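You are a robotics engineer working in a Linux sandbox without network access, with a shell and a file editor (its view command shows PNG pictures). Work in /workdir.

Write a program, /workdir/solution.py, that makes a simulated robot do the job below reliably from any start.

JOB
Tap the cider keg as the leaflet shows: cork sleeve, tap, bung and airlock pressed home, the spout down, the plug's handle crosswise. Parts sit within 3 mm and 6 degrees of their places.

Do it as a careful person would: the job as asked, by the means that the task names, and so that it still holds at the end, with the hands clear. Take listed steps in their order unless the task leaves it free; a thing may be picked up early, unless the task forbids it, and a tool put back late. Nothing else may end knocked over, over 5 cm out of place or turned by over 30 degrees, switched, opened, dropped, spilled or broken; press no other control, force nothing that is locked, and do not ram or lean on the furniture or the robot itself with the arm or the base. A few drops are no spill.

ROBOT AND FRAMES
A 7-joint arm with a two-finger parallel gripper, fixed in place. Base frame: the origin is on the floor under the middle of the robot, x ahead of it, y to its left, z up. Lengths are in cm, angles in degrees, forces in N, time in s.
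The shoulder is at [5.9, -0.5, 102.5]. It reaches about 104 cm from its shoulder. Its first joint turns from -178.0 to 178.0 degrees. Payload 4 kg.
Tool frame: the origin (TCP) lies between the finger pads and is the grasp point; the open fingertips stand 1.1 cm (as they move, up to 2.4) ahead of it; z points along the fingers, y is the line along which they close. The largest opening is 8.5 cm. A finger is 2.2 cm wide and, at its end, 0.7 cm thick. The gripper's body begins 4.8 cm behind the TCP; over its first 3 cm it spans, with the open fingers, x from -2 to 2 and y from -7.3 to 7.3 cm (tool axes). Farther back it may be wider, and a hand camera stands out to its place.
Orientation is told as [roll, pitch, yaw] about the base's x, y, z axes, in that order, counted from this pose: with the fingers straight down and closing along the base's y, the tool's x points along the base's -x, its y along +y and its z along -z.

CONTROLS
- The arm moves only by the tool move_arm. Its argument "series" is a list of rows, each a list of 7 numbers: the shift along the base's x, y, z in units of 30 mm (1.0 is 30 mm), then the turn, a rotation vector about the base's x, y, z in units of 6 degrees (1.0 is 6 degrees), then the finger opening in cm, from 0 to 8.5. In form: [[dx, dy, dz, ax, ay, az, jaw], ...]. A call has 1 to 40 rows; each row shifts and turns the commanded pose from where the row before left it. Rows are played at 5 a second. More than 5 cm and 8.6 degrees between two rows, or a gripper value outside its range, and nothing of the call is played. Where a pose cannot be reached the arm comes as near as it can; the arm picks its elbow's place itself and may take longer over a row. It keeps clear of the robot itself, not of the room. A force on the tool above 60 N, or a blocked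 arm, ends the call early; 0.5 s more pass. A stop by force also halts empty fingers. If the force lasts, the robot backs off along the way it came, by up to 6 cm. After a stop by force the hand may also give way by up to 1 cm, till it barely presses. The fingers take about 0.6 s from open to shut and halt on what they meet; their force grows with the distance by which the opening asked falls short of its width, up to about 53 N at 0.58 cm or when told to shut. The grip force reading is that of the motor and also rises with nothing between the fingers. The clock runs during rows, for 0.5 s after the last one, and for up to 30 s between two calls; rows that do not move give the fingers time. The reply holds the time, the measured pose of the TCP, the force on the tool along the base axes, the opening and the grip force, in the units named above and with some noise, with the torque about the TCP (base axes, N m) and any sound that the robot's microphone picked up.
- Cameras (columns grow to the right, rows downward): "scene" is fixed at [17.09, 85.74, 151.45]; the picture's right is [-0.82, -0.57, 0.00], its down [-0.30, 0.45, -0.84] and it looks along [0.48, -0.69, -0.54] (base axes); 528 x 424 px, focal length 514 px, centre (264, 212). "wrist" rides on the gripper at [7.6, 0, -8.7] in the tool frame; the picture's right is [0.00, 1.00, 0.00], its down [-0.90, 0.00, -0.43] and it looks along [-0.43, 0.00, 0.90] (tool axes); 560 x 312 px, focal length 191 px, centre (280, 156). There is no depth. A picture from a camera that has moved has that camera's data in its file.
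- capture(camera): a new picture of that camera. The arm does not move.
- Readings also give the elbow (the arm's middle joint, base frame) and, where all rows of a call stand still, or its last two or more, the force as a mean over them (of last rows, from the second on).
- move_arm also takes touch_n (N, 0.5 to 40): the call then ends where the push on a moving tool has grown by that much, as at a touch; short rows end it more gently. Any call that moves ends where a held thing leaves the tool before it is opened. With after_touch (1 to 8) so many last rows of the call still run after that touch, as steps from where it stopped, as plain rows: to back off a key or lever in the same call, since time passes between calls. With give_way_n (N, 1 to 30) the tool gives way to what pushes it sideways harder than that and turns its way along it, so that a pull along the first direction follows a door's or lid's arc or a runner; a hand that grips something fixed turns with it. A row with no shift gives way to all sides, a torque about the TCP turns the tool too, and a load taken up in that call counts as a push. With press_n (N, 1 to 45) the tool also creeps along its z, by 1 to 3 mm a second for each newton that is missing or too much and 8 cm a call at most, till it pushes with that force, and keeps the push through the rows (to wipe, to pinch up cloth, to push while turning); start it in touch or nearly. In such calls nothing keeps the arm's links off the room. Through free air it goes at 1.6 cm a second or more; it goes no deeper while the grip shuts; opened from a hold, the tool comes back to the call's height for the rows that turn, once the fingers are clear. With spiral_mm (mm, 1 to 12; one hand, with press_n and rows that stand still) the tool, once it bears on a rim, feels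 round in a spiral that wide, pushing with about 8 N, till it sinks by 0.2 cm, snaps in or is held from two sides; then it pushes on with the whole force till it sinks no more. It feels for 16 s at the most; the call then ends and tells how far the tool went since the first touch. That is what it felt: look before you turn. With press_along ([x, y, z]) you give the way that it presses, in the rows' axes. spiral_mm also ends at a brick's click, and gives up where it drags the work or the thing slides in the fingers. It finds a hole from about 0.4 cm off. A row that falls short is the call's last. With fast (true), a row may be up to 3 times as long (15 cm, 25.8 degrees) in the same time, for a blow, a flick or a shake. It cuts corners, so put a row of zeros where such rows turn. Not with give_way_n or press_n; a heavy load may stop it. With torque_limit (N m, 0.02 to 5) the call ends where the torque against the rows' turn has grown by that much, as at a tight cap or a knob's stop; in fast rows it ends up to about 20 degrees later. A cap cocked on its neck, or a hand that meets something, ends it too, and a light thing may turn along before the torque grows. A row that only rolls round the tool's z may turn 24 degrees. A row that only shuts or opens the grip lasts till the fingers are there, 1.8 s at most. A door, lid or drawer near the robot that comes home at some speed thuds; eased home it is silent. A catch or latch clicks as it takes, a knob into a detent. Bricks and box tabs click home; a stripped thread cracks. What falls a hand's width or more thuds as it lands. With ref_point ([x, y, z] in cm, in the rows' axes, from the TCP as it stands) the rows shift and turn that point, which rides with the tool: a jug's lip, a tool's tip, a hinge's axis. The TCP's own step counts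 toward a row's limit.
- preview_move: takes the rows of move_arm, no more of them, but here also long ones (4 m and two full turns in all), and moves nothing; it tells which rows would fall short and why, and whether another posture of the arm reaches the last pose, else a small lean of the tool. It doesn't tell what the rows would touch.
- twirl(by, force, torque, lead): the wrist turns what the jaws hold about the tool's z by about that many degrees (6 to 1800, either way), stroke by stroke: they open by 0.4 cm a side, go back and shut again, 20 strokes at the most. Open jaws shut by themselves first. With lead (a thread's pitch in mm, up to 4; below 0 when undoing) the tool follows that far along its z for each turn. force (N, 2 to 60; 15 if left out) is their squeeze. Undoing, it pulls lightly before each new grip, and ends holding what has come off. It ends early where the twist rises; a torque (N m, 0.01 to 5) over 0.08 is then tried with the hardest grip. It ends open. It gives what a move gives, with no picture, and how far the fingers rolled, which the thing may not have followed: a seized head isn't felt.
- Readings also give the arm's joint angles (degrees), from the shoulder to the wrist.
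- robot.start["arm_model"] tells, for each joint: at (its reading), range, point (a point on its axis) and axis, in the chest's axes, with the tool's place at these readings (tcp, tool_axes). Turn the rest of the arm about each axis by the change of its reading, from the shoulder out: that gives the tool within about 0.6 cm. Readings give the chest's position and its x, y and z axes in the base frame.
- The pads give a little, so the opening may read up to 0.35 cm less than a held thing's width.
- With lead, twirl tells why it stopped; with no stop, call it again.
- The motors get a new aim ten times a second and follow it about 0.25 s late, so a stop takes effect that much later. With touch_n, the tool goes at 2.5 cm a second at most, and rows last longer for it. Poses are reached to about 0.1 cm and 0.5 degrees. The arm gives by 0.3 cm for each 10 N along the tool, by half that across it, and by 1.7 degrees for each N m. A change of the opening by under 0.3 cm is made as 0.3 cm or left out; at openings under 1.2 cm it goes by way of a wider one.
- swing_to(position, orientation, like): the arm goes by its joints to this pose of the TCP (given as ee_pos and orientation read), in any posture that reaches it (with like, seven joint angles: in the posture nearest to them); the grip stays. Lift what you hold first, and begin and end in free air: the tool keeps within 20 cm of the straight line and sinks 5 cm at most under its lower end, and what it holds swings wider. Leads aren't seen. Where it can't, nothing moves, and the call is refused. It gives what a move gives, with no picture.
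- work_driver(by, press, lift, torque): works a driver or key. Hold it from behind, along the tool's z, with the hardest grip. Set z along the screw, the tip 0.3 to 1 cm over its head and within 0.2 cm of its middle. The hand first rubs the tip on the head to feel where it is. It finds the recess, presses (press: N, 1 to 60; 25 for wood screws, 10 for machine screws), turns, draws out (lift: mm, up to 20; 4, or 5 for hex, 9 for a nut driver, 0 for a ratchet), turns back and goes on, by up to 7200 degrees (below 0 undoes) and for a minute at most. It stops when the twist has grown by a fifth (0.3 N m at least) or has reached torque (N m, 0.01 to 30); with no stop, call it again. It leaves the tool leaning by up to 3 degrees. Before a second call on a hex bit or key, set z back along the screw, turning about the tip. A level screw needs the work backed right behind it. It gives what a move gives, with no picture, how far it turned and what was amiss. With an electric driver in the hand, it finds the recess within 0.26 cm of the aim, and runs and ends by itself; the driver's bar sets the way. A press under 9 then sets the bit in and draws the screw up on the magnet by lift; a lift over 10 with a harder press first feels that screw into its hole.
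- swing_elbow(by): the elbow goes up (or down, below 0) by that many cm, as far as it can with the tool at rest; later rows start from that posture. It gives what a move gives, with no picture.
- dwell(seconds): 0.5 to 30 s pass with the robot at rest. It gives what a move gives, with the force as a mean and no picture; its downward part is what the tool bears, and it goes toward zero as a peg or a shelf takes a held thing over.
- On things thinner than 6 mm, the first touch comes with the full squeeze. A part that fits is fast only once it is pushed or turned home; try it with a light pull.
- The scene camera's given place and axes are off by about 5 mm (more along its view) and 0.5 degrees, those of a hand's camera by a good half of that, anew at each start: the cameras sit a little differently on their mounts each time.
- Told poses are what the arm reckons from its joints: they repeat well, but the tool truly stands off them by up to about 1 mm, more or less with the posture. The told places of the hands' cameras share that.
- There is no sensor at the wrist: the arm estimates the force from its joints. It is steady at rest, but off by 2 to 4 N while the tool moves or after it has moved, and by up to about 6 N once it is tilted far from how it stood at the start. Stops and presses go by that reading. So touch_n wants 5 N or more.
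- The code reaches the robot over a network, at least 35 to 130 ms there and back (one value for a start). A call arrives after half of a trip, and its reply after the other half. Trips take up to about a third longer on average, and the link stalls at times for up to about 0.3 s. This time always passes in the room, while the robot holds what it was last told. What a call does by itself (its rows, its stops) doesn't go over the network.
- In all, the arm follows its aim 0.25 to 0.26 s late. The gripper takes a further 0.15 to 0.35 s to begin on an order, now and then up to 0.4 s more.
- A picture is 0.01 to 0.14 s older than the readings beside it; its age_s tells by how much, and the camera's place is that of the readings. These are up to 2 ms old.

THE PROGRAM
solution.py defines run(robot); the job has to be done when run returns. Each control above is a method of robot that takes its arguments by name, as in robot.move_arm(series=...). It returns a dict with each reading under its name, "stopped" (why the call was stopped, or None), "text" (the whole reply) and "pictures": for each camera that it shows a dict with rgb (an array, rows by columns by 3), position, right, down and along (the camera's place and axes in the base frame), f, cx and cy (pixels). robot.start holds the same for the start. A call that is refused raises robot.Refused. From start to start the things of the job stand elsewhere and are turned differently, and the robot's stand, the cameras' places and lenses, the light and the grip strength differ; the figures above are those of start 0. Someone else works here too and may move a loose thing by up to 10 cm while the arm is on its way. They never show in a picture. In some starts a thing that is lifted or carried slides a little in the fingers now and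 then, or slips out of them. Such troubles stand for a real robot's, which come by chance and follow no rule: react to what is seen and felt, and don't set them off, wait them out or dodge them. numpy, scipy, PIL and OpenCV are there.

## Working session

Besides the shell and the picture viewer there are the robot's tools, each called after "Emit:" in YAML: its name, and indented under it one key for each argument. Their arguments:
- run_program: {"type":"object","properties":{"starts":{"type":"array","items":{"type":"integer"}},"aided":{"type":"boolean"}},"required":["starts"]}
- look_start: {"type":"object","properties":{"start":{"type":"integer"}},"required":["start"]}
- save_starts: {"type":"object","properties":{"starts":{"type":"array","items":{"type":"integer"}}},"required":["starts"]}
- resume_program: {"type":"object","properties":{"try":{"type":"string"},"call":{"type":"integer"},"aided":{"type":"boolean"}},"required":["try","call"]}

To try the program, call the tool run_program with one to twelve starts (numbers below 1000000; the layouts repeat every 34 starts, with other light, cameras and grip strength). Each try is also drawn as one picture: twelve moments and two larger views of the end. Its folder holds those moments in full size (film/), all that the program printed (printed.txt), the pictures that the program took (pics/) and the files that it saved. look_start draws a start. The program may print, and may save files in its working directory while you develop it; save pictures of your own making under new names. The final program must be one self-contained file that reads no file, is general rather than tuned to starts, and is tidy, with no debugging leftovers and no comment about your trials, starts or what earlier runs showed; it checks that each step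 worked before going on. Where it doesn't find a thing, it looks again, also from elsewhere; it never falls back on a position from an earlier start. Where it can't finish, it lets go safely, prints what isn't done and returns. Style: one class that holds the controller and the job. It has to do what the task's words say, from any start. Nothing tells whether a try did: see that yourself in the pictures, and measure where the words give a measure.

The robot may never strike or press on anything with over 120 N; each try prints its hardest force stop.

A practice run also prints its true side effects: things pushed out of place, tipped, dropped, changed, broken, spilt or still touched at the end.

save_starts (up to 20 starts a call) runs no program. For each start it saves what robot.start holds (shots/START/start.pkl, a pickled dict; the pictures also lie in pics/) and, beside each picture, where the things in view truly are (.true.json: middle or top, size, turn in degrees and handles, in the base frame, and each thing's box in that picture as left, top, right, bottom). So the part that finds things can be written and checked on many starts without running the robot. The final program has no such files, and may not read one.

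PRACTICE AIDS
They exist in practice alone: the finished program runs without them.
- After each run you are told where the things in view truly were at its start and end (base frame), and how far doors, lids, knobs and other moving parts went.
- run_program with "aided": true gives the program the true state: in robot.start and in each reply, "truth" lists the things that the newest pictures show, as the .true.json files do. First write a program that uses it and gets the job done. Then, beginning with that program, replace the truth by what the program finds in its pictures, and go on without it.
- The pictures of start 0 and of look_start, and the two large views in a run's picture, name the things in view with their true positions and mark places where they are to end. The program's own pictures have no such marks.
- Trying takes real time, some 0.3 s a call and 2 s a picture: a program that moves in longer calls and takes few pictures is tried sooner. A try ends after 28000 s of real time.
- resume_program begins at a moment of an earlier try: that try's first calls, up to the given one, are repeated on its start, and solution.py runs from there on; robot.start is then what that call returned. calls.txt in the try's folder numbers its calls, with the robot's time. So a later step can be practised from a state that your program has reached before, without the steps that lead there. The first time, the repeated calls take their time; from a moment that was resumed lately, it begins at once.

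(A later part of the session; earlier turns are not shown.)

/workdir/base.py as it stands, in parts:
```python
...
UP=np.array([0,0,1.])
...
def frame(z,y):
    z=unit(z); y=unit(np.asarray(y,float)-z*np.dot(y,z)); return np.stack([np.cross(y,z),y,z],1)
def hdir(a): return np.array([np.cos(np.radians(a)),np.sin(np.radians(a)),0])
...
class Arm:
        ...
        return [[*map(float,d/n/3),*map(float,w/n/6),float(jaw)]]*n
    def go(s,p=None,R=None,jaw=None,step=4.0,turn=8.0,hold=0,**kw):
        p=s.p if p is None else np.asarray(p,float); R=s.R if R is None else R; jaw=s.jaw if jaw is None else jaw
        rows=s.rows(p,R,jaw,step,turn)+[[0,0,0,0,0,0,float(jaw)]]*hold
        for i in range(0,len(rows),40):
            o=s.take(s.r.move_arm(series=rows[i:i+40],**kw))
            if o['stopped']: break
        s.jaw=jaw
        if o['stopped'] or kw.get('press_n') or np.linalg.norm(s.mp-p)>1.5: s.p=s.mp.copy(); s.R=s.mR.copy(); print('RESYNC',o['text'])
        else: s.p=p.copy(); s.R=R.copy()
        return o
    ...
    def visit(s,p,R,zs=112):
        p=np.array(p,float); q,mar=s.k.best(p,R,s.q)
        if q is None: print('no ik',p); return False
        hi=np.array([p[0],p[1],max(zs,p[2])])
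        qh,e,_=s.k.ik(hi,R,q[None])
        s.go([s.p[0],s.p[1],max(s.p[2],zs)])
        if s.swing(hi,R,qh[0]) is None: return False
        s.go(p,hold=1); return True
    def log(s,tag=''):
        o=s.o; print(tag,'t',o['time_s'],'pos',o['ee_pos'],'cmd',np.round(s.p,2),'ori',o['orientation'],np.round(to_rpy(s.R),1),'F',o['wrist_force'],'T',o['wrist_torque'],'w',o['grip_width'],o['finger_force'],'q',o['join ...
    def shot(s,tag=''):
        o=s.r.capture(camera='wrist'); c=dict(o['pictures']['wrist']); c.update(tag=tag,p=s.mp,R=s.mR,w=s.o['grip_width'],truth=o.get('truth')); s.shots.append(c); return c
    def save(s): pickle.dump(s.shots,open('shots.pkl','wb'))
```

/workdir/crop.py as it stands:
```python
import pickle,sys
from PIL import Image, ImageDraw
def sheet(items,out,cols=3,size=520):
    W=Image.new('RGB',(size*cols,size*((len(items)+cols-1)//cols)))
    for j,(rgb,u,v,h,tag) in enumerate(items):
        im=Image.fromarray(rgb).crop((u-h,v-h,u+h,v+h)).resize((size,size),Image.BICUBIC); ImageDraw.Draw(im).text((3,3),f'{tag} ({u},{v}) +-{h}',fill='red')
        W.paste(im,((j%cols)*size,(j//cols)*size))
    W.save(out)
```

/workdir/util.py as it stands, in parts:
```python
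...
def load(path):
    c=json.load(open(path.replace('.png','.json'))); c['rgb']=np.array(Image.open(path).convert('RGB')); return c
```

View /workdir/pics/a.png

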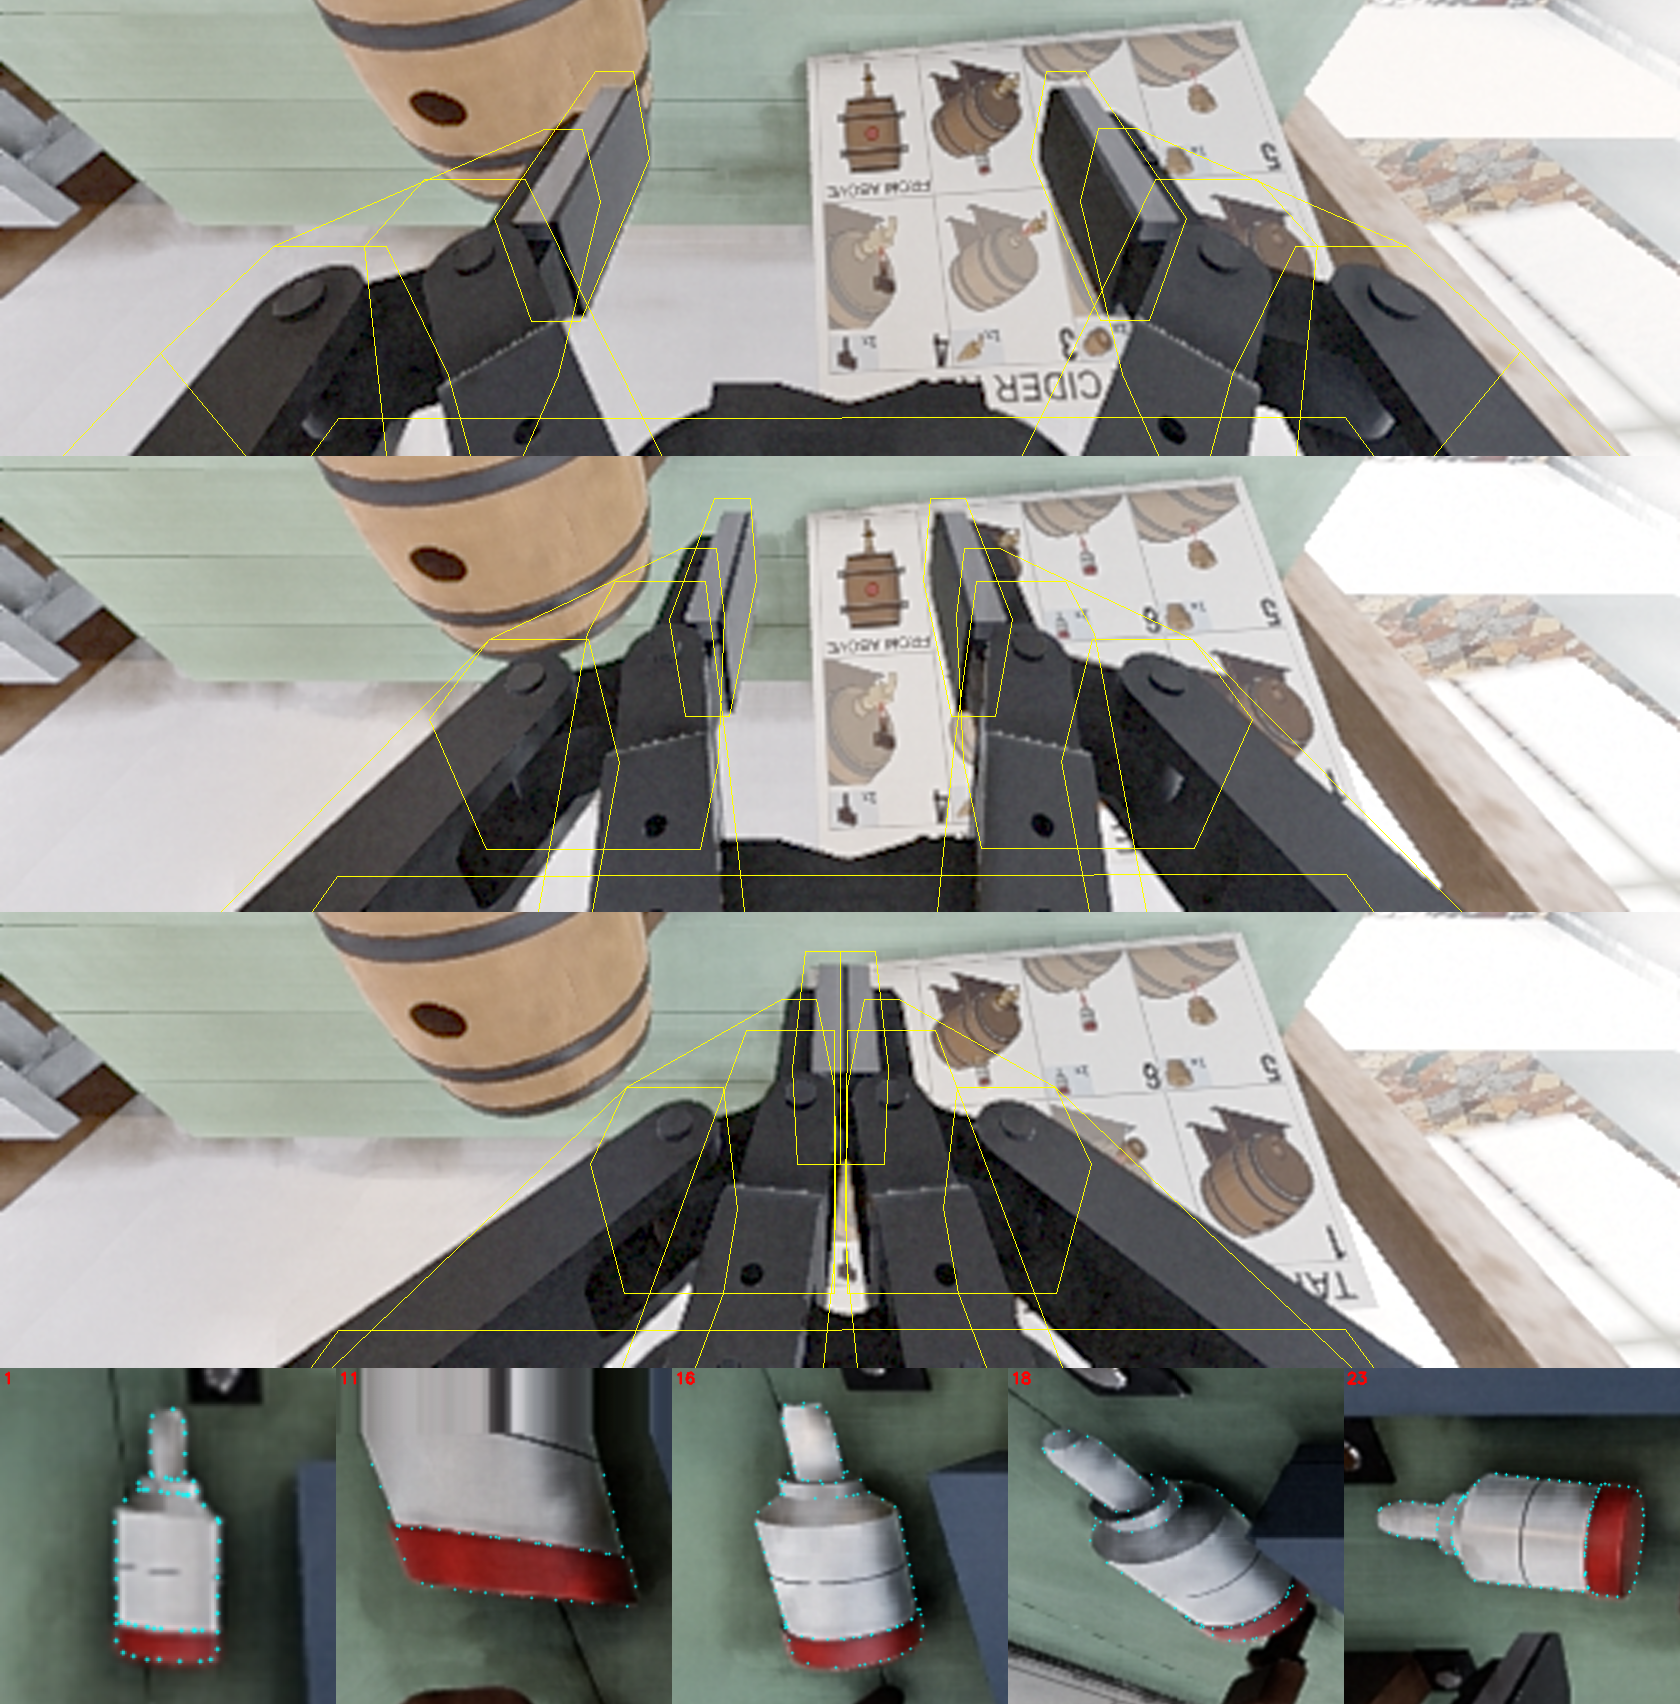

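Emit:
run_program:
  starts: [0]
  aided: true

```text
start 0: the program ran to its end; ended at 61 s after 30 calls; force stops 0; side effects: none; picture: runs/007_start0/film.png
truly, at the start (base frame, cm): tap plug middle [67.9, 18.7, 76.5], turned 30.0 degrees; cork sleeve middle [51.5, 25.6, 76.4], turned -90.0 degrees; wooden tap middle [52.3, 15.6, 78.1], turned -90.0 degrees; wooden bung middle [58.7, 37.9, 75.7], turned -142.0 degrees; white airlock middle [66.3, 11.9, 75.6], turned -178.0 degrees
truly, at the end (base frame, cm): tap plug middle [67.9, 18.7, 76.5], turned 30.0 degrees; cork sleeve middle [58.9, -2.0, 84.0], turned -90.0 degrees; wooden tap middle [52.3, 15.6, 78.1], turned -90.0 degrees; wooden bung middle [58.7, 37.9, 75.7], turned -142.0 degrees; white airlock middle [66.3, 11.9, 75.6], turned -178.0 degrees; fittings board middle [53.8, 19.6, 75.7], turned -90.0 degrees
ite airlock [66.3, 11.9, 75.6] -178.0 88
PRESS 30 {} time_s: 53.2 | ee_pos: [56.89, -2.04, 85.71] | orientation: [-1.7, -20.8, 1.0] | wrist_force: [-29.3, 0.1, 8.9] | mean force: [-28.17, -0.14, 8.63] | wrist_torque: [0.09, 0.46, -0.23] | grip_width: 3.2 | finger_force: 52.6
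    tap plug [67.9, 18.7, 76.5] 30.0 0
    cork sleeve [58.8, -2.0, 84.0] -90.0 90
    wooden tap [52.3, 15.6, 78.1] -90.0 90
    wooden bung [58.7, 37.9, 75.7] -142.0 0
    white airlock [66.3, 11.9, 75.6] -178.0 88
PRESS 40 {} time_s: 54.8 | ee_pos: [57.13, -2.02, 85.73] | orientation: [-1.9, -20.3, 0.7] | wrist_force: [-42.2, 1.7, 13.6] | mean force: [-37.47, 1.06, 12.39] | wrist_torque: [-0.28, 0.62, -0.25] | grip_width: 3.2 | finger_force: 52.7 | heard: snap
    tap plug [67.9, 18.7, 76.5] 30.0 0
    cork sleeve [58.9, -2.0, 84.0] -90.0 90
    wooden tap [52.3, 15.6, 78.1] -90.0 90
    wooden bung [58.7, 37.9, 75.7] -142.0 0
    white airlock [66.3, 11.9, 75.6] -178.0 88
PRESS 45 {} time_s: 56.4 | ee_pos: [57.14, -2.02, 85.73] | orientation: [-1.9, -20.0, 0.7] | wrist_force: [-44.7, 2.7, 15.0] | mean force: [-43.96, 2.33, 14.5] | wrist_torque: [-0.18, 0.63, -0.17] | grip_width: 3.2 | finger_force: 53.2
    tap plug [67.9, 18.7, 76.5] 30.0 0
    cork sleeve [58.9, -2.0, 84.0] -90.0 90
    wooden tap [52.3, 15.6, 78.1] -90.0 90
    wooden bung [58.7, 37.9, 75.7] -142.0 0
    white airlock [66.3, 11.9, 75.6] -178.0 88
relax t 57.6 pos [57.14, -2.02, 85.73] cmd [56.64 -2.02 85.73] ori [-1.9, -20.2, 0.6] [  0. -25.  -0.] F [-36.1, 0.6, 12.0] T [-0.2, 0.79, -0.22] w 3.2 52.7 q [-27.1, 35.3, -36.9, 110.4, -127.8, -28.6, -44.7] stop None
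open t 60.0 pos [57.14, -2.01, 85.73] cmd [56.64 -2.02 85.73] ori [-1.9, -20.1, 0.6] [  0. -25.  -0.] F [0.9, -1.1, 1.8] T [-0.05, 0.2, -0.11] w 4.95 0.0 q [-27.1, 35.2, -36.9, 110.5, -127.9, -28.6, -44.7] stop None
RESYNC time_s: 61.4
ee_pos: [55.07, -2.11, 85.94]
orientation: [-1.8, -22.6, 0.7]
wrist_force: [1.1, -2.8, 0.6]
wrist_torque: [0.26, 0.16, 0.09]
grip_width: 4.95
finger_force: 0.0
joint angles: [-26.2, 31.2, -33.2, 117.0, -123.6, -21.7, -50.1]
elbow: [25.0, -10.09, 138.59]
joints allow a turn about the tool's z of: [170.0, -240.0]
chest position: [0.0, -0.02, 102.49]
chest axes: [[1.0, 0.0, 0.0], [0.0, 1.0, 0.0], [0.0, 0.0, 1.0]]
    tap plug [67.9, 18.7, 76.5] 30.0 0
    cork sleeve [58.9, -2.0, 84.0] -90.0 90
    wooden tap [52.3, 15.6, 78.1] -90.0 90
    wooden bung [58.7, 37.9, 75.7] -142.0 0
    white airlock [66.3, 11.9, 75.6] -178.0 88
```

```bash
cd /workdir; grep -v -e 'tap plug' -e 'wooden' -e 'airlock' runs/007_start0/printed.txt | head -24; cat runs/007_start0/calls.txt | tr '\n' ';'; python3 -c "
from crop import *
S=pickle.load(open('runs/007_start0/shots.pkl','rb'))
sheet([(S[i]['rgb'],280,170,70,i) for i in (0,1,2,3,4,5,8,10)],'pics/a.png',4,400)
"
```

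```text
swing like [  15.   15.  -33.   90. -150.  -61.  -57.] t 12.4 pos [49.48, 25.64, 108.0] cmd [ 49.44  25.62 108.  ] ori [0.1, -25.1, -0.2] [  0. -25.  -0.] F [1.7, -0.8, 1.6] T [-0.09, 0.32, -0.12] w 5.03 0.2 q [15.1, 15.4, -32.7, 90.4, -150.1, -61.3, -56.8] stop None
at t 17.3 pos [49.44, 25.59, 78.11] cmd [49.44 25.62 78.11] ori [0.0, -25.1, -0.2] [  0. -25.  -0.] F [0.8, -1.0, 0.1] T [0.01, 0.12, -0.06] w 5.03 0.2 q [37.6, 39.9, -3.5, 116.2, -102.2, -18.6, -114.1] stop None
shut t 18.9 pos [49.46, 25.59, 78.12] cmd [49.44 25.62 78.11] ori [0.0, -25.2, -0.2] [  0. -25.  -0.] F [0.9, -1.0, 0.3] T [0.01, 0.15, -0.06] w 3.2 52.6 q [37.6, 39.9, -3.5, 116.2, -102.2, -18.6, -114.0] stop None
    cork sleeve [51.5, 25.6, 80.4] -90.0 90
swing like [ -62.   15.  -72.   99. -158.  -52.  -17.] t 28.0 pos [52.77, -2.0, 108.02] cmd [ 52.84  -2.   108.  ] ori [0.1, -24.7, 0.1] [  0. -25.  -0.] F [1.0, -2.1, 1.3] T [0.14, 0.06, -0.01] w 3.2 53.1 q [-61.4, 15.2, -71.7, 98.9, -158.5, -52.7, -16.0] stop None
pre t 30.0 pos [52.86, -1.98, 85.7] cmd [52.84 -2.   85.71] ori [0.0, -25.1, 0.1] [  0. -25.  -0.] F [-1.5, -1.1, 1.4] T [-0.03, -0.12, -0.1] w 3.2 52.9 q [-23.6, 27.6, -26.5, 123.7, -117.1, -12.2, -57.3] stop None
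    cork sleeve [54.9, -2.0, 84.0] -90.0 90
near t 31.4 pos [54.72, -1.96, 85.65] cmd [54.74 -2.   85.71] ori [0.0, -25.1, 0.1] [  0. -25.  -0.] F [1.0, -2.9, 0.8] T [0.2, 0.08, -0.01] w 3.2 52.8 q [-24.5, 29.9, -28.7, 120.3, -118.8, -14.7, -55.1] stop None
    cork sleeve [56.8, -1.9, 84.0] -90.0 90
PRESS 10 {'spiral_mm': 4} time_s: 50.0 | ee_pos: [56.75, -2.05, 85.78] | orientation: [-1.5, -22.3, 0.9] | wrist_force: [-4.4, -1.6, 0.6] | mean force: [-6.4, -1.53, 0.68] | wrist_torque: [0.07, 0.24, -0.11] | grip_width: 3.2 | finger_force: 53.1 | the tool went since the first touch: [0.07, -0.01, 0.1]
    cork sleeve [58.7, -2.0, 84.0] -90.0 89
PRESS 20 {} time_s: 51.6 | ee_pos: [56.84, -2.05, 85.75] | orientation: [-1.6, -21.5, 0.9] | wrist_force: [-19.8, -1.3, 5.5] | mean force: [-17.02, -1.22, 4.63] | wrist_torque: [0.03, 0.36, -0.19] | grip_width: 3.2 | finger_force: 52.3
    cork sleeve [58.8, -2.0, 84.0] -90.0 89
PRESS 30 {} time_s: 53.2 | ee_pos: [56.89, -2.04, 85.71] | orientation: [-1.7, -20.8, 1.0] | wrist_force: [-29.3, 0.1, 8.9] | mean force: [-28.17, -0.14, 8.63] | wrist_torque: [0.09, 0.46, -0.23] | grip_width: 3.2 | finger_force: 52.6
    cork sleeve [58.8, -2.0, 84.0] -90.0 90
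PRESS 40 {} time_s: 54.8 | ee_pos: [57.13, -2.02, 85.73] | orientation: [-1.9, -20.3, 0.7] | wrist_force: [-42.2, 1.7, 13.6] | mean force: [-37.47, 1.06, 12.39] | wrist_torque: [-0.28, 0.62, -0.25] | grip_width: 3.2 | finger_force: 52.7 | heard: snap
    cork sleeve [58.9, -2.0, 84.0] -90.0 90
PRESS 45 {} time_s: 56.4 | ee_pos: [57.14, -2.02, 85.73] | orientation: [-1.9, -20.0, 0.7] | wrist_force: [-44.7, 2.7, 15.0] | mean force: [-43.96, 2.33, 14.5] | wrist_torque: [-0.18, 0.63, -0.17] | grip_width: 3.2 | finger_force: 53.2
    cork sleeve [58.9, -2.0, 84.0] -90.0 90
relax t 57.6 pos [57.14, -2.02, 85.73] cmd [56.64 -2.02 85.73] ori [-1.9, -20.2, 0.6] [  0. -25.  -0.] F [-36.1, 0.6, 12.0] T [-0.2, 0.79, -0.22] w 3.2 52.7 q [-27.1, 35.3, -36.9, 110.4, -127.8, -28.6, -44.7] stop None
open t 60.0 pos [57.14, -2.01, 85.73] cmd [56.64 -2.02 85.73] ori [-1.9, -20.1, 0.6] [  0. -25.  -0.] F [0.9, -1.1, 1.8] T [-0.05, 0.2, -0.11] w 4.95 0.0 q [-27.1, 35.2, -36.9, 110.5, -127.9, -28.6, -44.7] stop None
RESYNC time_s: 61.4
ee_pos: [55.07, -2.11, 85.94]
orientation: [-1.8, -22.6, 0.7]
1 1.1 s move_arm;2 1.9 s move_arm;3 12.4 s swing_to;4 15.3 s move_arm;5 15.3 s capture;6 17.3 s move_arm;7 17.3 s capture;8 18.9 s move_arm;9 20.4 s move_arm;10 20.4 s capture;11 23.2 s move_arm;12 28.0 s swing_to;13 30.0 s move_arm;14 30.1 s capture;15 31.4 s move_arm;16 31.5 s capture;17 50.0 s move_arm;18 50.1 s capture;19 51.6 s move_arm;20 51.7 s capture;21 53.2 s move_arm;22 53.3 s capture;23 54.8 s move_arm;24 54.9 s capture;25 56.4 s move_arm;26 56.5 s capture;27 57.6 s move_arm;28 60.0 s move_arm;29 61.4 s move_arm;30 61.4 s capture;
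```

View /workdir/pics/a.png

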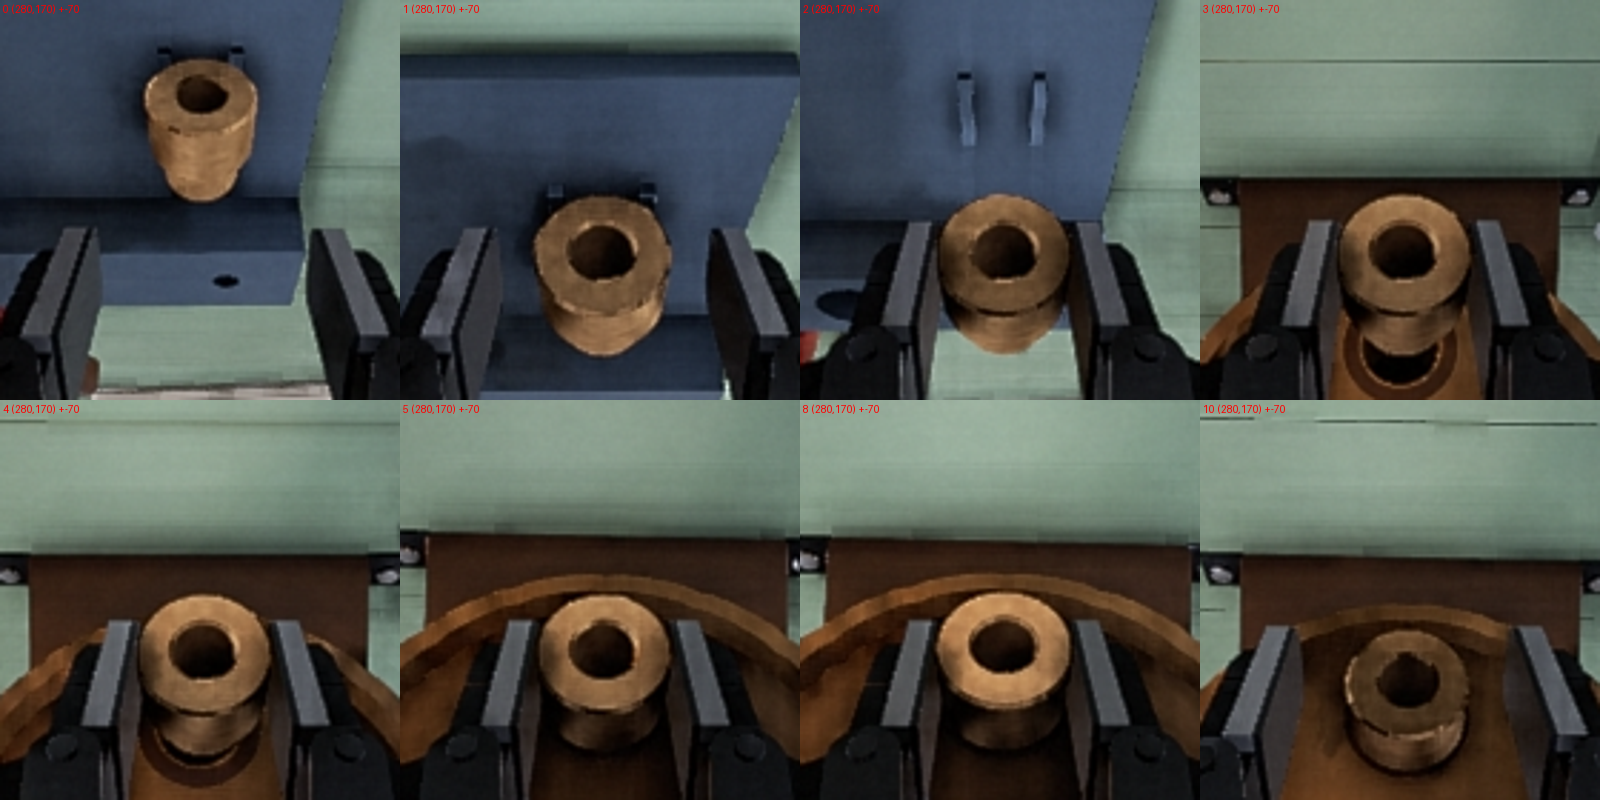

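```bash
cd /workdir; cat >> base.py <<'EOF'
def tilt(az,th,flip=False): return frame(np.sin(np.radians(th))*hdir(az)-np.cos(np.radians(th))*UP,hdir(az+90)*(-1 if flip else 1))
def tip(w): return 2.42-5.75+np.sqrt(5.75**2-(w/2-0.57)**2)
def truth(a,name):
    c=a.shot(name)
    for t in c['truth']:
        if name in t['name']: print('      ',t['name'],t['centre'],t['yaw'],t['tilt'])
def push(a,d,name,far=4.5,step=.25,top=50):
    for i in range(int(far/step)):
        o=a.go(a.p+d*step,hold=2,keep=True); F=np.array(o['wrist_force'])
        print('  push',np.round(a.mp,2),'lag %.2f'%((a.p-a.mp)@d),o['orientation'],F,o['wrist_torque'],o['grip_width'],o.get('heard'),o['stopped'])
        if o.get('heard') or -F@d>top or o['stopped']: break
    truth(a,name)
    a.go(a.p-d*((a.p-a.mp)@d),hold=2,keep=True); a.log('relax')
EOF
sed -i 's/step=4.0,turn=8.0,hold=0,\*\*kw)/step=4.0,turn=8.0,hold=0,keep=False,**kw)/; s/or np.linalg.norm(s.mp-p)>1.5:/or (not keep and np.linalg.norm(s.mp-p)>1.5):/' base.py
cat base.py > solution.py; cat >> solution.py <<'EOF'
def run(robot):
    a=Arm(robot); X=np.array([1.,0,0])
    def job(name,w,jaw,G,R,H,R2,d,L,zs=108):
        G=np.array(G); H=np.array(H)
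        p=G-R[:,2]*tip(w); a.go(jaw=jaw); a.visit(p+[0,0,5],R,zs); a.shot(name); a.go(p,step=1,hold=2); a.log('at'); a.go(jaw=0,hold=2); a.log('shut'); a.go(p+[0,0,4],step=1); truth(a,name)
        p=H-R2[:,2]*tip(w); a.visit(p-d*(L+2),R2,zs); a.log('pre'); truth(a,name)
        a.go(p-d*(L+.3),step=1,hold=2); truth(a,name); a.go(p-d*(.9),step=.2,hold=2,touch_n=8); a.log('in'); truth(a,name)
        push(a,d,name); a.go(jaw=jaw,hold=2); a.log('open'); a.go(a.p-R2[:,2]*5,step=1); a.log('back'); truth(a,name)
    job('sleeve',3.2,5,[50.42,25.62,76],tilt(0,25),[57.82,-2,83.6],tilt(0,25),X,1.8)
    job('wooden tap',2.6,4.6,[51.36,15.63,77.8],tilt(0,15),[53.02,-2,83.2],tilt(0,15),X,2.6)
    job('plug',4,5.6,[67.94,18.66,77.3],tilt(-60,15),[53.02,-2,86.2],tilt(0,15),-UP,2.5)
    job('bung',4,5.6,[58.73,37.86,76.1],tilt(0,0),[69.42,-2,96.3],tilt(30,0),-UP,1.6,112)
    ax=hdir(83.86); job('airlock',3.3,4.6,np.array([66.18,10.17,74.9])+ax*2.4,tilt(83.86+180,30),np.array([69.42,-2,97.6+2.4])+hdir(20)*.7,tilt(20,60,True),-UP,2,114)
    robot.capture(camera='scene')
    a.save()
EOF
```

```text
(no output)
```

Emit:
run_program:
  starts: [0]
  aided: true

```text
start 0: the program ran to its end; ended at 255 s after 180 calls; force stops 0; side effects: none; picture: runs/008_start0/film.png
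truly, at the start (base frame, cm): tap plug middle [67.9, 18.7, 76.5], turned 30.0 degrees; cork sleeve middle [51.5, 25.6, 76.4], turned -90.0 degrees; wooden tap middle [52.3, 15.6, 78.1], turned -90.0 degrees; wooden bung middle [58.7, 37.9, 75.7], turned -142.0 degrees; white airlock middle [66.3, 11.9, 75.6], turned -178.0 degrees
truly, at the end (base frame, cm): tap plug middle [53.0, -2.0, 85.5], turned 90.0 degrees; cork sleeve middle [58.9, -2.0, 84.0], turned -90.0 degrees; wooden tap middle [53.9, -2.0, 83.5], turned -90.0 degrees; wooden bung middle [53.4, 37.5, 75.7], turned -144.0 degrees; white airlock middle [66.6, 11.9, 75.6], turned -167.0 degrees; fittings board middle [53.8, 19.6, 75.7], turned -90.0 degrees
.22  -2.47 101.29] lag -0.02 [0.3, 59.8, -159.7] [-1.4 -2.   3. ] [-0.38, 0.18, -0.02] 0.0 None None
  push [ 68.2   -2.44 101.09] lag 0.03 [0.3, 59.8, -159.7] [-1.  -1.3  2.8] [-0.44, 0.09, 0.01] 0.0 None None
  push [ 68.19  -2.43 100.8 ] lag -0.01 [0.3, 59.8, -159.7] [ 0.  -2.   2.3] [-0.44, 0.26, -0.02] 0.0 None None
  push [ 68.22  -2.45 100.57] lag 0.01 [0.3, 59.8, -159.7] [-0.4 -0.8  2.4] [-0.54, 0.16, -0.15] 0.0 None None
  push [ 68.22  -2.47 100.28] lag -0.03 [0.2, 59.8, -159.7] [-0.2 -1.8  1.7] [-0.28, 0.02, 0.03] 0.0 None None
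  push [ 68.21  -2.44 100.06] lag 0.00 [0.3, 59.8, -159.7] [-0.6 -1.7  1.3] [-0.22, -0.02, -0.02] 0.0 None None
  push [68.19 -2.43 99.82] lag 0.01 [0.3, 59.8, -159.7] [ 0.2 -2.1  0.7] [-0.22, 0.07, 0.1] 0.0 None None
  push [68.19 -2.41 99.54] lag -0.02 [0.3, 59.8, -159.7] [ 0.2 -1.8  0.5] [-0.05, -0.21, 0.01] 0.0 None None
  push [68.17 -2.43 99.33] lag 0.02 [0.3, 59.8, -159.7] [ 0.5 -1.1 -0.2] [-0.26, -0.15, -0.06] 0.0 None None
  push [68.19 -2.42 99.01] lag -0.05 [0.3, 59.8, -159.7] [ 0.2 -1.1  0.3] [-0.36, -0.1, -0.23] 0.0 None None
  push [68.19 -2.45 98.81] lag 0.00 [0.3, 59.8, -159.7] [ 0.6 -1.2  0.3] [-0.32, -0.04, -0.07] 0.0 None None
  push [68.22 -2.45 98.5 ] lag -0.06 [0.3, 59.8, -159.7] [-0.1 -1.4 -0.1] [-0.16, -0.05, -0.05] 0.0 None None
  push [68.21 -2.44 98.3 ] lag -0.01 [0.3, 59.8, -159.7] [-0.1 -0.4 -0.8] [-0.24, -0.14, -0.3] 0.0 None None
  push [68.2  -2.46 98.07] lag 0.01 [0.3, 59.8, -159.7] [ 0.7 -0.5 -0.4] [-0.39, -0.05, -0.19] 0.0 None None
  push [68.2  -2.47 97.8 ] lag -0.01 [0.3, 59.8, -159.7] [ 0.1 -0.7 -0.1] [-0.31, -0.08, -0.12] 0.0 None None
  push [68.22 -2.47 97.54] lag -0.02 [0.3, 59.8, -159.7] [ 0.2 -1.1  0.2] [-0.4, -0.03, -0.02] 0.0 None None
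       white airlock [66.6, 11.9, 75.6] -167.0 88
relax t 251.2 pos [68.22, -2.48, 97.56] cmd [68.19 -2.45 97.54] ori [0.3, 59.8, -159.7] [   0.   60. -160.] F [0.4, -1.3, 0.1] T [-0.39, -0.03, 0.0] w 0.0 42.4 q [-15.2, 29.8, 3.3, 115.5, 62.7, -37.9, -36.8] stop None
open t 253.2 pos [68.21, -2.48, 97.46] cmd [68.19 -2.45 97.54] ori [0.3, 59.8, -159.7] [   0.   60. -160.] F [0.3, -1.6, -0.1] T [-0.24, 0.02, 0.04] w 4.6 0.0 q [-15.1, 29.9, 3.3, 115.5, 62.4, -38.0, -36.5] stop None
back t 254.7 pos [64.1, -3.96, 99.99] cmd [ 64.12  -3.93 100.04] ori [0.3, 59.9, -159.7] [   0.   60. -160.] F [0.2, -2.7, 0.4] T [-0.07, -0.09, 0.03] w 4.6 0.1 q [-19.3, 23.7, 3.3, 120.3, 68.8, -39.5, -39.9] stop None
       white airlock [66.6, 11.9, 75.6] -167.0 88
```

```bash
cd /workdir; grep -v -e '^swing' runs/008_start0/printed.txt | grep -v '\] 0.0 None None' | sed 's/ q \[.*\]//; s/ cmd / c /' | cut -c1-190
```

```text
at t 17.3 pos [49.45, 25.61, 78.08] c [49.44 25.62 78.11] ori [0.0, -25.1, -0.2] [  0. -25.  -0.] F [0.7, -0.6, 0.3] T [-0.16, 0.21, -0.04] w 5.03 0.2 stop None
shut t 18.8 pos [49.46, 25.62, 78.1] c [49.44 25.62 78.11] ori [0.0, -25.2, -0.2] [  0. -25.  -0.] F [0.8, -0.7, 0.5] T [-0.15, 0.24, -0.04] w 3.2 51.9 stop None
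       cork sleeve [51.5, 25.7, 80.5] -90.0 89
pre t 29.0 pos [53.0, -1.93, 85.73] c [53.04 -2.   85.71] ori [-0.2, -24.8, -0.1] [  0. -25.  -0.] F [2.3, -1.9, -0.7] T [0.17, 0.21, -0.15] w 3.2 53.0 stop None
       cork sleeve [55.1, -1.9, 84.1] -90.0 89
       cork sleeve [56.8, -1.9, 84.0] -90.0 89
in t 32.8 pos [55.87, -2.01, 85.66] c [55.94 -2.   85.71] ori [0.0, -25.1, -0.2] [  0. -25.  -0.] F [0.3, -3.0, -0.2] T [-0.04, -0.14, 0.02] w 3.2 52.2 stop None
       cork sleeve [57.9, -2.0, 84.0] -90.0 89
  push [56.16 -2.01 85.66] lag 0.03 [0.0, -25.1, -0.3] [-0.6 -3.  -0.1] [0.02, -0.06, 0.02] 3.2 None None
  push [56.39 -2.01 85.66] lag 0.05 [0.0, -25.1, -0.3] [-0.3 -3.6 -0.6] [-0.14, -0.04, -0.06] 3.2 None None
  push [56.66 -2.02 85.64] lag 0.03 [0.0, -25.1, -0.2] [-1.1 -3.2 -0.2] [0.01, -0.11, 0.05] 3.2 None None
  push [56.68 -2.02 85.64] lag 0.26 [0.0, -25.0, -0.2] [-4.9 -2.7  1.3] [-0.01, 0.0, -0.01] 3.2 None None
  push [56.69 -2.04 85.64] lag 0.50 [0.0, -24.8, -0.1] [-10.4  -2.1   3.2] [0.04, 0.0, 0.04] 3.2 None None
  push [56.71 -2.04 85.65] lag 0.73 [0.0, -24.5, -0.2] [-14.3  -2.4   3. ] [0.01, 0.03, 0.02] 3.2 None None
  push [56.71 -2.03 85.61] lag 0.98 [-0.1, -24.4, -0.1] [-19.   -2.5   5.4] [-0.02, 0.06, 0.01] 3.2 None None
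  push [56.74 -2.04 85.6 ] lag 1.20 [-0.2, -24.0, 0.0] [-23.6  -1.8   6.2] [-0.04, 0.2, 0.04] 3.2 None None
  push [56.76 -2.04 85.59] lag 1.43 [-0.1, -23.8, -0.1] [-27.6  -1.9   8.7] [-0.09, 0.23, 0.06] 3.2 None None
  push [56.83 -2.04 85.61] lag 1.61 [-0.3, -23.5, 0.0] [-28.6  -2.9   9.7] [-0.1, 0.78, 0.05] 3.2 snap None
       cork sleeve [58.9, -2.0, 84.0] -90.0 90
relax t 45.6 pos [56.82, -2.05, 85.59] c [56.83 -2.   85.71] ori [-0.3, -24.8, 0.0] [  0. -25.  -0.] F [1.3, -2.8, -2.8] T [-0.31, 0.21, -0.17] w 3.2 52.5 stop None
open t 47.1 pos [56.77, -1.98, 85.67] c [56.83 -2.   85.71] ori [0.0, -25.2, -0.1] [  0. -25.  -0.] F [1.4, -1.0, -0.1] T [-0.06, 0.28, -0.14] w 5.07 0.1 stop None
back t 48.7 pos [54.63, -1.98, 90.25] c [54.72 -2.   90.24] ori [0.0, -25.3, -0.1] [  0. -25.  -0.] F [1.4, 0.7, 0.4] T [-0.26, 0.16, -0.21] w 5.07 0.1 stop None
       cork sleeve [58.9, -2.0, 84.0] -90.0 90
at t 58.3 pos [50.69, 15.66, 80.06] c [50.75 15.63 80.09] ori [-0.2, -15.2, -0.1] [  0. -15.  -0.] F [-0.2, -0.1, 1.2] T [-0.11, 0.05, -0.1] w 4.68 0.1 stop None
shut t 60.0 pos [50.77, 15.61, 80.07] c [50.75 15.63 80.09] ori [0.2, -15.1, -0.1] [  0. -15.  -0.] F [0.1, -1.1, 1.8] T [0.06, 0.02, -0.01] w 2.61 52.4 stop None
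       wooden tap [52.2, 15.7, 82.1] -90.0 90
pre t 68.0 pos [47.83, -1.98, 85.52] c [47.81 -2.   85.49] ori [-0.1, -15.1, 0.1] [  0. -15.  -0.] F [2.1, -1.8, 3.0] T [0.07, 0.28, -0.04] w 2.61 52.7 stop None
       wooden tap [49.3, -2.0, 83.5] -90.0 90
       wooden tap [51.0, -2.0, 83.5] -90.0 90
in t 72.4 pos [51.51, -2.02, 85.47] c [51.51 -2.   85.49] ori [-0.2, -15.1, 0.0] [  0. -15.  -0.] F [-0.5, -1.5, 3.1] T [-0.1, 0.15, -0.16] w 2.61 53.2 stop None
       wooden tap [53.0, -2.0, 83.5] -90.0 90
  push [51.71 -2.01 85.46] lag 0.05 [-0.1, -15.1, -0.1] [-1.4 -1.2  3.7] [-0.31, -0.17, -0.22] 2.61 None None
  push [51.95 -2.01 85.45] lag 0.06 [-0.2, -15.1, -0.1] [-0.7 -0.5  2.6] [-0.44, -0.08, -0.21] 2.61 None None
  push [52.25 -2.04 85.48] lag 0.01 [-0.1, -15.1, 0.0] [-0.9  0.   2.8] [-0.35, -0.12, -0.16] 2.61 None None
  push [52.32 -2.02 85.43] lag 0.19 [-0.2, -15.1, 0.0] [-4.4 -0.4  4.3] [-0.33, -0.07, -0.17] 2.61 None None
  push [52.41 -2.05 85.49] lag 0.35 [-0.2, -15.0, -0.1] [-7.7 -1.6  4.2] [-0.14, -0.05, -0.2] 2.61 snap None
       wooden tap [53.9, -2.0, 83.5] -90.0 90
relax t 79.5 pos [52.41, -2.06, 85.48] c [52.41 -2.   85.49] ori [-0.1, -15.1, 0.0] [  0. -15.  -0.] F [-1.8, -1.0, 2.4] T [-0.15, 0.02, -0.17] w 2.61 52.7 stop None
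open t 81.0 pos [52.42, -2.04, 85.49] c [52.41 -2.   85.49] ori [-0.1, -15.1, 0.0] [  0. -15.  -0.] F [-0.9, -0.2, 2.3] T [-0.16, 0.05, -0.15] w 4.6 0.0 stop None
back t 82.8 pos [51.07, -1.98, 90.29] c [51.12 -2.   90.32] ori [-0.1, -15.1, 0.0] [  0. -15.  -0.] F [0.7, -1.4, -0.8] T [0.09, 0.01, -0.13] w 4.6 0.0 stop None
       wooden tap [53.9, -2.0, 83.5] -90.0 90
at t 94.0 pos [67.64, 19.16, 79.47] c [67.65 19.16 79.46] ori [-0.1, -15.0, -60.1] [  0. -15. -60.] F [1.7, -1.0, 1.1] T [0.02, 0.29, -0.04] w 5.62 0.0 stop None
shut t 95.8 pos [67.65, 19.17, 79.5] c [67.65 19.16 79.46] ori [0.0, -15.0, -60.1] [  0. -15. -60.] F [1.8, -1.3, 1.3] T [0.06, 0.31, -0.04] w 4.02 52.5 stop None
       tap plug [68.0, 18.7, 80.5] 30.0 0
pre t 105.2 pos [52.4, -1.95, 92.88] c [52.44 -2.   92.86] ori [-0.1, -14.9, 0.1] [  0. -15.  -0.] F [-0.2, -0.1, 1.1] T [-0.13, -0.06, -0.02] w 4.02 52.8 stop None
       tap plug [53.0, -1.9, 89.9] 90.0 0
       tap plug [53.0, -2.0, 88.2] 90.0 0
RESYNC time_s: 108.4
ee_pos: [52.4, -2.0, 90.72]
orientation: [-0.1, -14.9, 0.1]
wrist_force: [-3.2, -2.3, 1.8]
wrist_torque: [0.17, -0.58, 0.02]
grip_width: 4.02
finger_force: 52.9
joint angles: [-33.7, 27.4, -42.4, 110.0, -148.1, -37.7, -26.5]
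elbow: [21.4, -11.1, 139.99]
joints allow a turn about the tool's z of: [170.0, -240.0]
chest position: [-0.01, -0.0, 102.48]
chest axes: [[1.0, 0.0, 0.0], [0.0, 1.0, 0.0], [0.0, 0.0, 1.0]]
stopped in row 6: the force on the tool changed by as much as was asked; the commanded pose now lies on the row's line, as far along as the tool got
in t 108.4 pos [52.4, -2.0, 90.72] c [52.4  -2.   90.72] ori [-0.1, -14.9, 0.1] [ -0.1 -14.9   0.1] F [-3.2, -2.3, 1.8] T [0.17, -0.58, 0.02] w 4.02 52.9 stop stopped in row 6: the force on 
       tap plug [53.0, -2.0, 87.7] 90.0 0
  push [52.4  -1.99 90.71] lag 0.24 [-0.1, -15.0, 0.0] [-4.2 -2.5  4.8] [0.19, -0.58, 0.02] 4.02 None None
  push [52.39 -1.99 90.69] lag 0.47 [-0.2, -15.0, 0.1] [-6.4 -2.6 10.6] [0.18, -0.55, 0.02] 4.02 None None
  push [52.36 -1.97 90.34] lag 0.37 [-0.2, -14.7, 0.0] [-5.5 -1.9  8.1] [0.02, -0.35, 0.07] 4.02 None None
  push [52.36 -1.98 90.33] lag 0.61 [-0.1, -14.8, 0.0] [-8.2 -1.3 12.8] [0.09, -0.29, 0.09] 4.02 None None
  push [52.35 -1.99 90.08] lag 0.61 [-0.2, -14.8, 0.0] [-6.7 -1.4 14. ] [0.05, -0.04, 0.03] 4.02 None None
  push [52.36 -1.97 89.89] lag 0.67 [-0.2, -14.9, 0.1] [-6.9 -1.3 15.6] [0.05, 0.05, -0.04] 4.02 None None
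  push [52.35 -1.98 89.65] lag 0.68 [-0.2, -14.9, 0.1] [-7.7 -1.9 15.4] [0.02, 0.0, -0.03] 4.02 None None
  push [52.36 -1.98 89.45] lag 0.73 [-0.3, -15.0, 0.1] [-6.8 -3.6 16.7] [0.06, 0.01, 0.12] 4.02 None None
  push [52.38 -1.99 89.08] lag 0.61 [-0.2, -15.0, 0.1] [-7.1 -2.3 16.2] [0.2, 0.02, 0.1] 4.02 None None
  push [52.34 -1.98 88.91] lag 0.69 [-0.2, -15.0, 0.1] [-7.3 -1.7 16.1] [0.03, 0.1, 0.11] 4.02 None None
  push [52.35 -1.97 88.67] lag 0.70 [-0.3, -15.1, 0.0] [-6.8 -2.9 15.7] [0.15, 0.05, 0.12] 4.02 None None
  push [52.34 -1.99 88.4 ] lag 0.68 [-0.2, -15.2, 0.0] [-7.6 -3.1 16.4] [0.09, -0.07, 0.06] 4.02 None None
  push [52.34 -1.99 88.4 ] lag 0.93 [-0.2, -15.2, 0.1] [-10.   -2.2  20.9] [0.11, -0.07, 0.05] 4.02 None None
  push [52.33 -1.99 88.39] lag 1.17 [-0.2, -15.4, 0.1] [-11.5  -2.4  26.8] [0.13, -0.07, 0.05] 4.02 None None
  push [52.32 -1.99 88.38] lag 1.41 [-0.2, -15.5, 0.1] [-12.7  -2.3  30.8] [0.12, -0.06, 0.03] 4.02 None None
  push [52.32 -1.99 88.36] lag 1.64 [-0.4, -15.7, 0.1] [-14.2  -2.5  36.4] [0.08, -0.09, 0.02] 4.02 None None
  push [52.36 -2.01 88.23] lag 1.76 [-0.4, -15.8, 0.1] [-14.2  -2.3  38.2] [0.06, -0.11, 0.04] 4.02 None None
  push [52.45 -1.99 88.04] lag 1.82 [-0.4, -15.9, 0.1] [-12.2  -2.   37.7] [0.05, -0.12, -0.02] 4.02 None None
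       tap plug [53.0, -2.0, 85.4] 90.0 1
relax t 130.4 pos [52.49, -2.0, 88.09] c [52.4  -2.   88.04] ori [-0.2, -15.0, 0.0] [ -0.1 -14.9   0.1] F [2.4, -2.6, 1.6] T [-0.04, 0.31, -0.12] w 4.02 52.9 stop None
open t 132.0 pos [52.46, -1.95, 88.08] c [52.4  -2.   88.04] ori [-0.2, -15.0, 0.0] [ -0.1 -14.9   0.1] F [1.2, -1.1, 1.6] T [0.06, 0.26, -0.02] w 5.66 0.0 stop None
back t 133.7 pos [51.03, -1.99, 92.84] c [51.11 -2.   92.87] ori [-0.2, -15.1, -0.1] [ -0.1 -14.9   0.1] F [1.4, -1.6, 0.4] T [0.1, 0.35, -0.05] w 5.66 0.0 stop None
       tap plug [53.0, -2.0, 85.5] 90.0 1
refused it found no way there; nothing moved
at t 148.3 pos [58.53, 37.78, 78.08] c [58.73 37.86 78.34] ori [-0.3, -15.0, 0.0] [ -0.1 -14.9   0.1] F [0.2, -2.5, 1.2] T [0.13, 0.05, 0.01] w 5.66 0.0 stop None
shut t 150.2 pos [58.53, 37.77, 78.1] c [58.73 37.86 78.34] ori [-0.3, -15.1, 0.0] [ -0.1 -14.9   0.1] F [0.4, -2.2, 1.2] T [0.09, 0.08, 0.0] w 0.0 38.1 stop None
       wooden bung [53.4, 37.5, 75.7] -144.0 0
refused it found no way there; nothing moved
pre t 153.8 pos [58.49, 37.74, 111.72] c [ 58.73  37.86 112.  ] ori [0.0, -15.0, 0.1] [ -0.1 -14.9   0.1] F [0.8, -3.2, 1.6] T [0.21, 0.07, 0.19] w 0.0 37.9 stop None
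       wooden bung [53.4, 37.5, 75.7] -144.0 0
       wooden bung [53.4, 37.5, 75.7] -144.0 0
in t 166.1 pos [69.27, -2.23, 99.11] c [69.42 -2.   99.44] ori [0.0, -15.0, 0.0] [ -0.1 -14.9   0.1] F [3.9, 1.2, 0.3] T [-0.33, 0.43, -0.23] w 0.0 37.9 stop None
       wooden bung [53.4, 37.5, 75.7] -144.0 0
       wooden bung [53.4, 37.5, 75.7] -144.0 0
relax t 188.1 pos [69.29, -2.18, 97.69] c [69.42 -2.   97.61] ori [0.0, -15.4, 0.0] [ -0.1 -14.9   0.1] F [0.2, -1.7, 5.7] T [-0.15, 0.23, -0.18] w 0.0 37.4 stop None
open t 190.3 pos [69.3, -2.19, 97.65] c [69.42 -2.   97.61] ori [0.1, -15.5, 0.1] [ -0.1 -14.9   0.1] F [2.0, -2.7, 0.9] T [0.06, 0.32, 0.17] w 5.66 0.1 stop None
back t 191.8 pos [69.28, -2.24, 102.32] c [ 69.42  -2.   102.61] ori [-0.1, -15.1, 0.1] [ -0.1 -14.9   0.1] F [-0.5, -3.2, -0.5] T [0.19, -0.07, -0.15] w 5.66 0.0 stop None
       wooden bung [53.4, 37.5, 75.7] -144.0 0
refused it found no way there; nothing moved
RESYNC time_s: 204.8
ee_pos: [66.91, 13.24, 79.37]
orientation: [0.5, -15.9, -0.3]
wrist_force: [-6.5, -8.5, 36.6]
mean force: [-6.45, -8.44, 36.21]
wrist_torque: [0.29, 0.09, -0.03]
grip_width: 4.72
finger_force: 16.6
joint angles: [-3.6, 52.8, -31.7, 84.6, -133.2, -39.9, -48.6]
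elbow: [39.2, -2.71, 128.21]
joints allow a turn about the tool's z of: [150.0, -240.0]
chest position: [-0.1, -0.03, 102.48]
chest axes: [[1.0, 0.0, 0.0009], [0.0, 1.0, 0.0003], [-0.0009, -0.0003, 1.0]]
at t 204.8 pos [66.91, 13.24, 79.37] c [66.91 13.24 79.37] ori [0.5, -15.9, -0.3] [  0.5 -15.9  -0.3] F [-6.5, -8.5, 36.6] T [0.29, 0.09, -0.03] w 4.72 16.6 stop None
RESYNC time_s: 207.2
ee_pos: [67.15, 14.68, 79.88]
orientation: [1.8, -16.9, 0.0]
wrist_force: [-0.1, -2.4, 3.4]
mean force: [-3.69, -3.56, 39.01]
wrist_torque: [0.05, -0.02, 0.02]
grip_width: 0.0
finger_force: 42.8
joint angles: [-3.2, 52.3, -32.2, 85.0, -132.9, -38.7, -49.3]
elbow: [39.01, -2.49, 128.49]
joints allow a turn about the tool's z of: [150.0, -240.0]
chest position: [-0.0, 0.01, 102.49]
chest axes: [[1.0, -0.0001, 0.0001], [0.0001, 1.0, 0.0], [-0.0001, 0.0, 1.0]]
stopped in row 3: the held thing left the tool; the commanded pose is now the measured one
shut t 207.2 pos [67.15, 14.68, 79.88] c [67.15 14.68 79.88] ori [1.8, -16.9, 0.0] [  1.8 -16.9   0. ] F [-0.1, -2.4, 3.4] T [0.05, -0.02, 0.02] w 0.0 42.8 stop stopped in row 3: the held th
RESYNC time_s: 208.1
ee_pos: [66.54, 13.59, 80.78]
orientation: [1.6, -17.0, 0.1]
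wrist_force: [-1.6, -3.2, 1.0]
wrist_torque: [0.29, -0.24, -0.05]
grip_width: 0.0
finger_force: 42.6
joint angles: [-4.7, 50.7, -32.8, 86.7, -133.2, -38.6, -48.6]
elbow: [38.2, -3.29, 129.4]
joints allow a turn about the tool's z of: [150.0, -240.0]
chest position: [0.01, 0.01, 102.49]
chest axes: [[1.0, 0.0, 0.0], [0.0, 1.0, 0.0], [0.0, 0.0, 1.0]]
stopped in row 2: the held thing left the tool; the commanded pose is now the measured one
       white airlock [66.6, 11.9, 75.6] -167.0 88
pre t 225.4 pos [68.18, -2.51, 105.11] c [ 68.19  -2.45 105.16] ori [0.2, 59.9, -159.8] [   0.   60. -160.] F [0.9, -0.7, 1.3] T [-0.37, 0.16, -0.12] w 0.0 42.8 stop None
       white airlock [66.6, 11.9, 75.6] -167.0 88
       white airlock [66.6, 11.9, 75.6] -167.0 88
in t 229.2 pos [68.15, -2.45, 102.03] c [ 68.19  -2.45 102.06] ori [0.3, 59.8, -159.7] [   0.   60. -160.] F [-0.4, -1.0, 1.0] T [-0.35, -0.07, -0.13] w 0.0 43.2 stop None
       white airlock [66.6, 11.9, 75.6] -167.0 88
       white airlock [66.6, 11.9, 75.6] -167.0 88
relax t 251.2 pos [68.22, -2.48, 97.56] c [68.19 -2.45 97.54] ori [0.3, 59.8, -159.7] [   0.   60. -160.] F [0.4, -1.3, 0.1] T [-0.39, -0.03, 0.0] w 0.0 42.4 stop None
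open t 253.2 pos [68.21, -2.48, 97.46] c [68.19 -2.45 97.54] ori [0.3, 59.8, -159.7] [   0.   60. -160.] F [0.3, -1.6, -0.1] T [-0.24, 0.02, 0.04] w 4.6 0.0 stop None
back t 254.7 pos [64.1, -3.96, 99.99] c [ 64.12  -3.93 100.04] ori [0.3, 59.9, -159.7] [   0.   60. -160.] F [0.2, -2.7, 0.4] T [-0.07, -0.09, 0.03] w 4.6 0.1 stop None
       white airlock [66.6, 11.9, 75.6] -167.0 88
```

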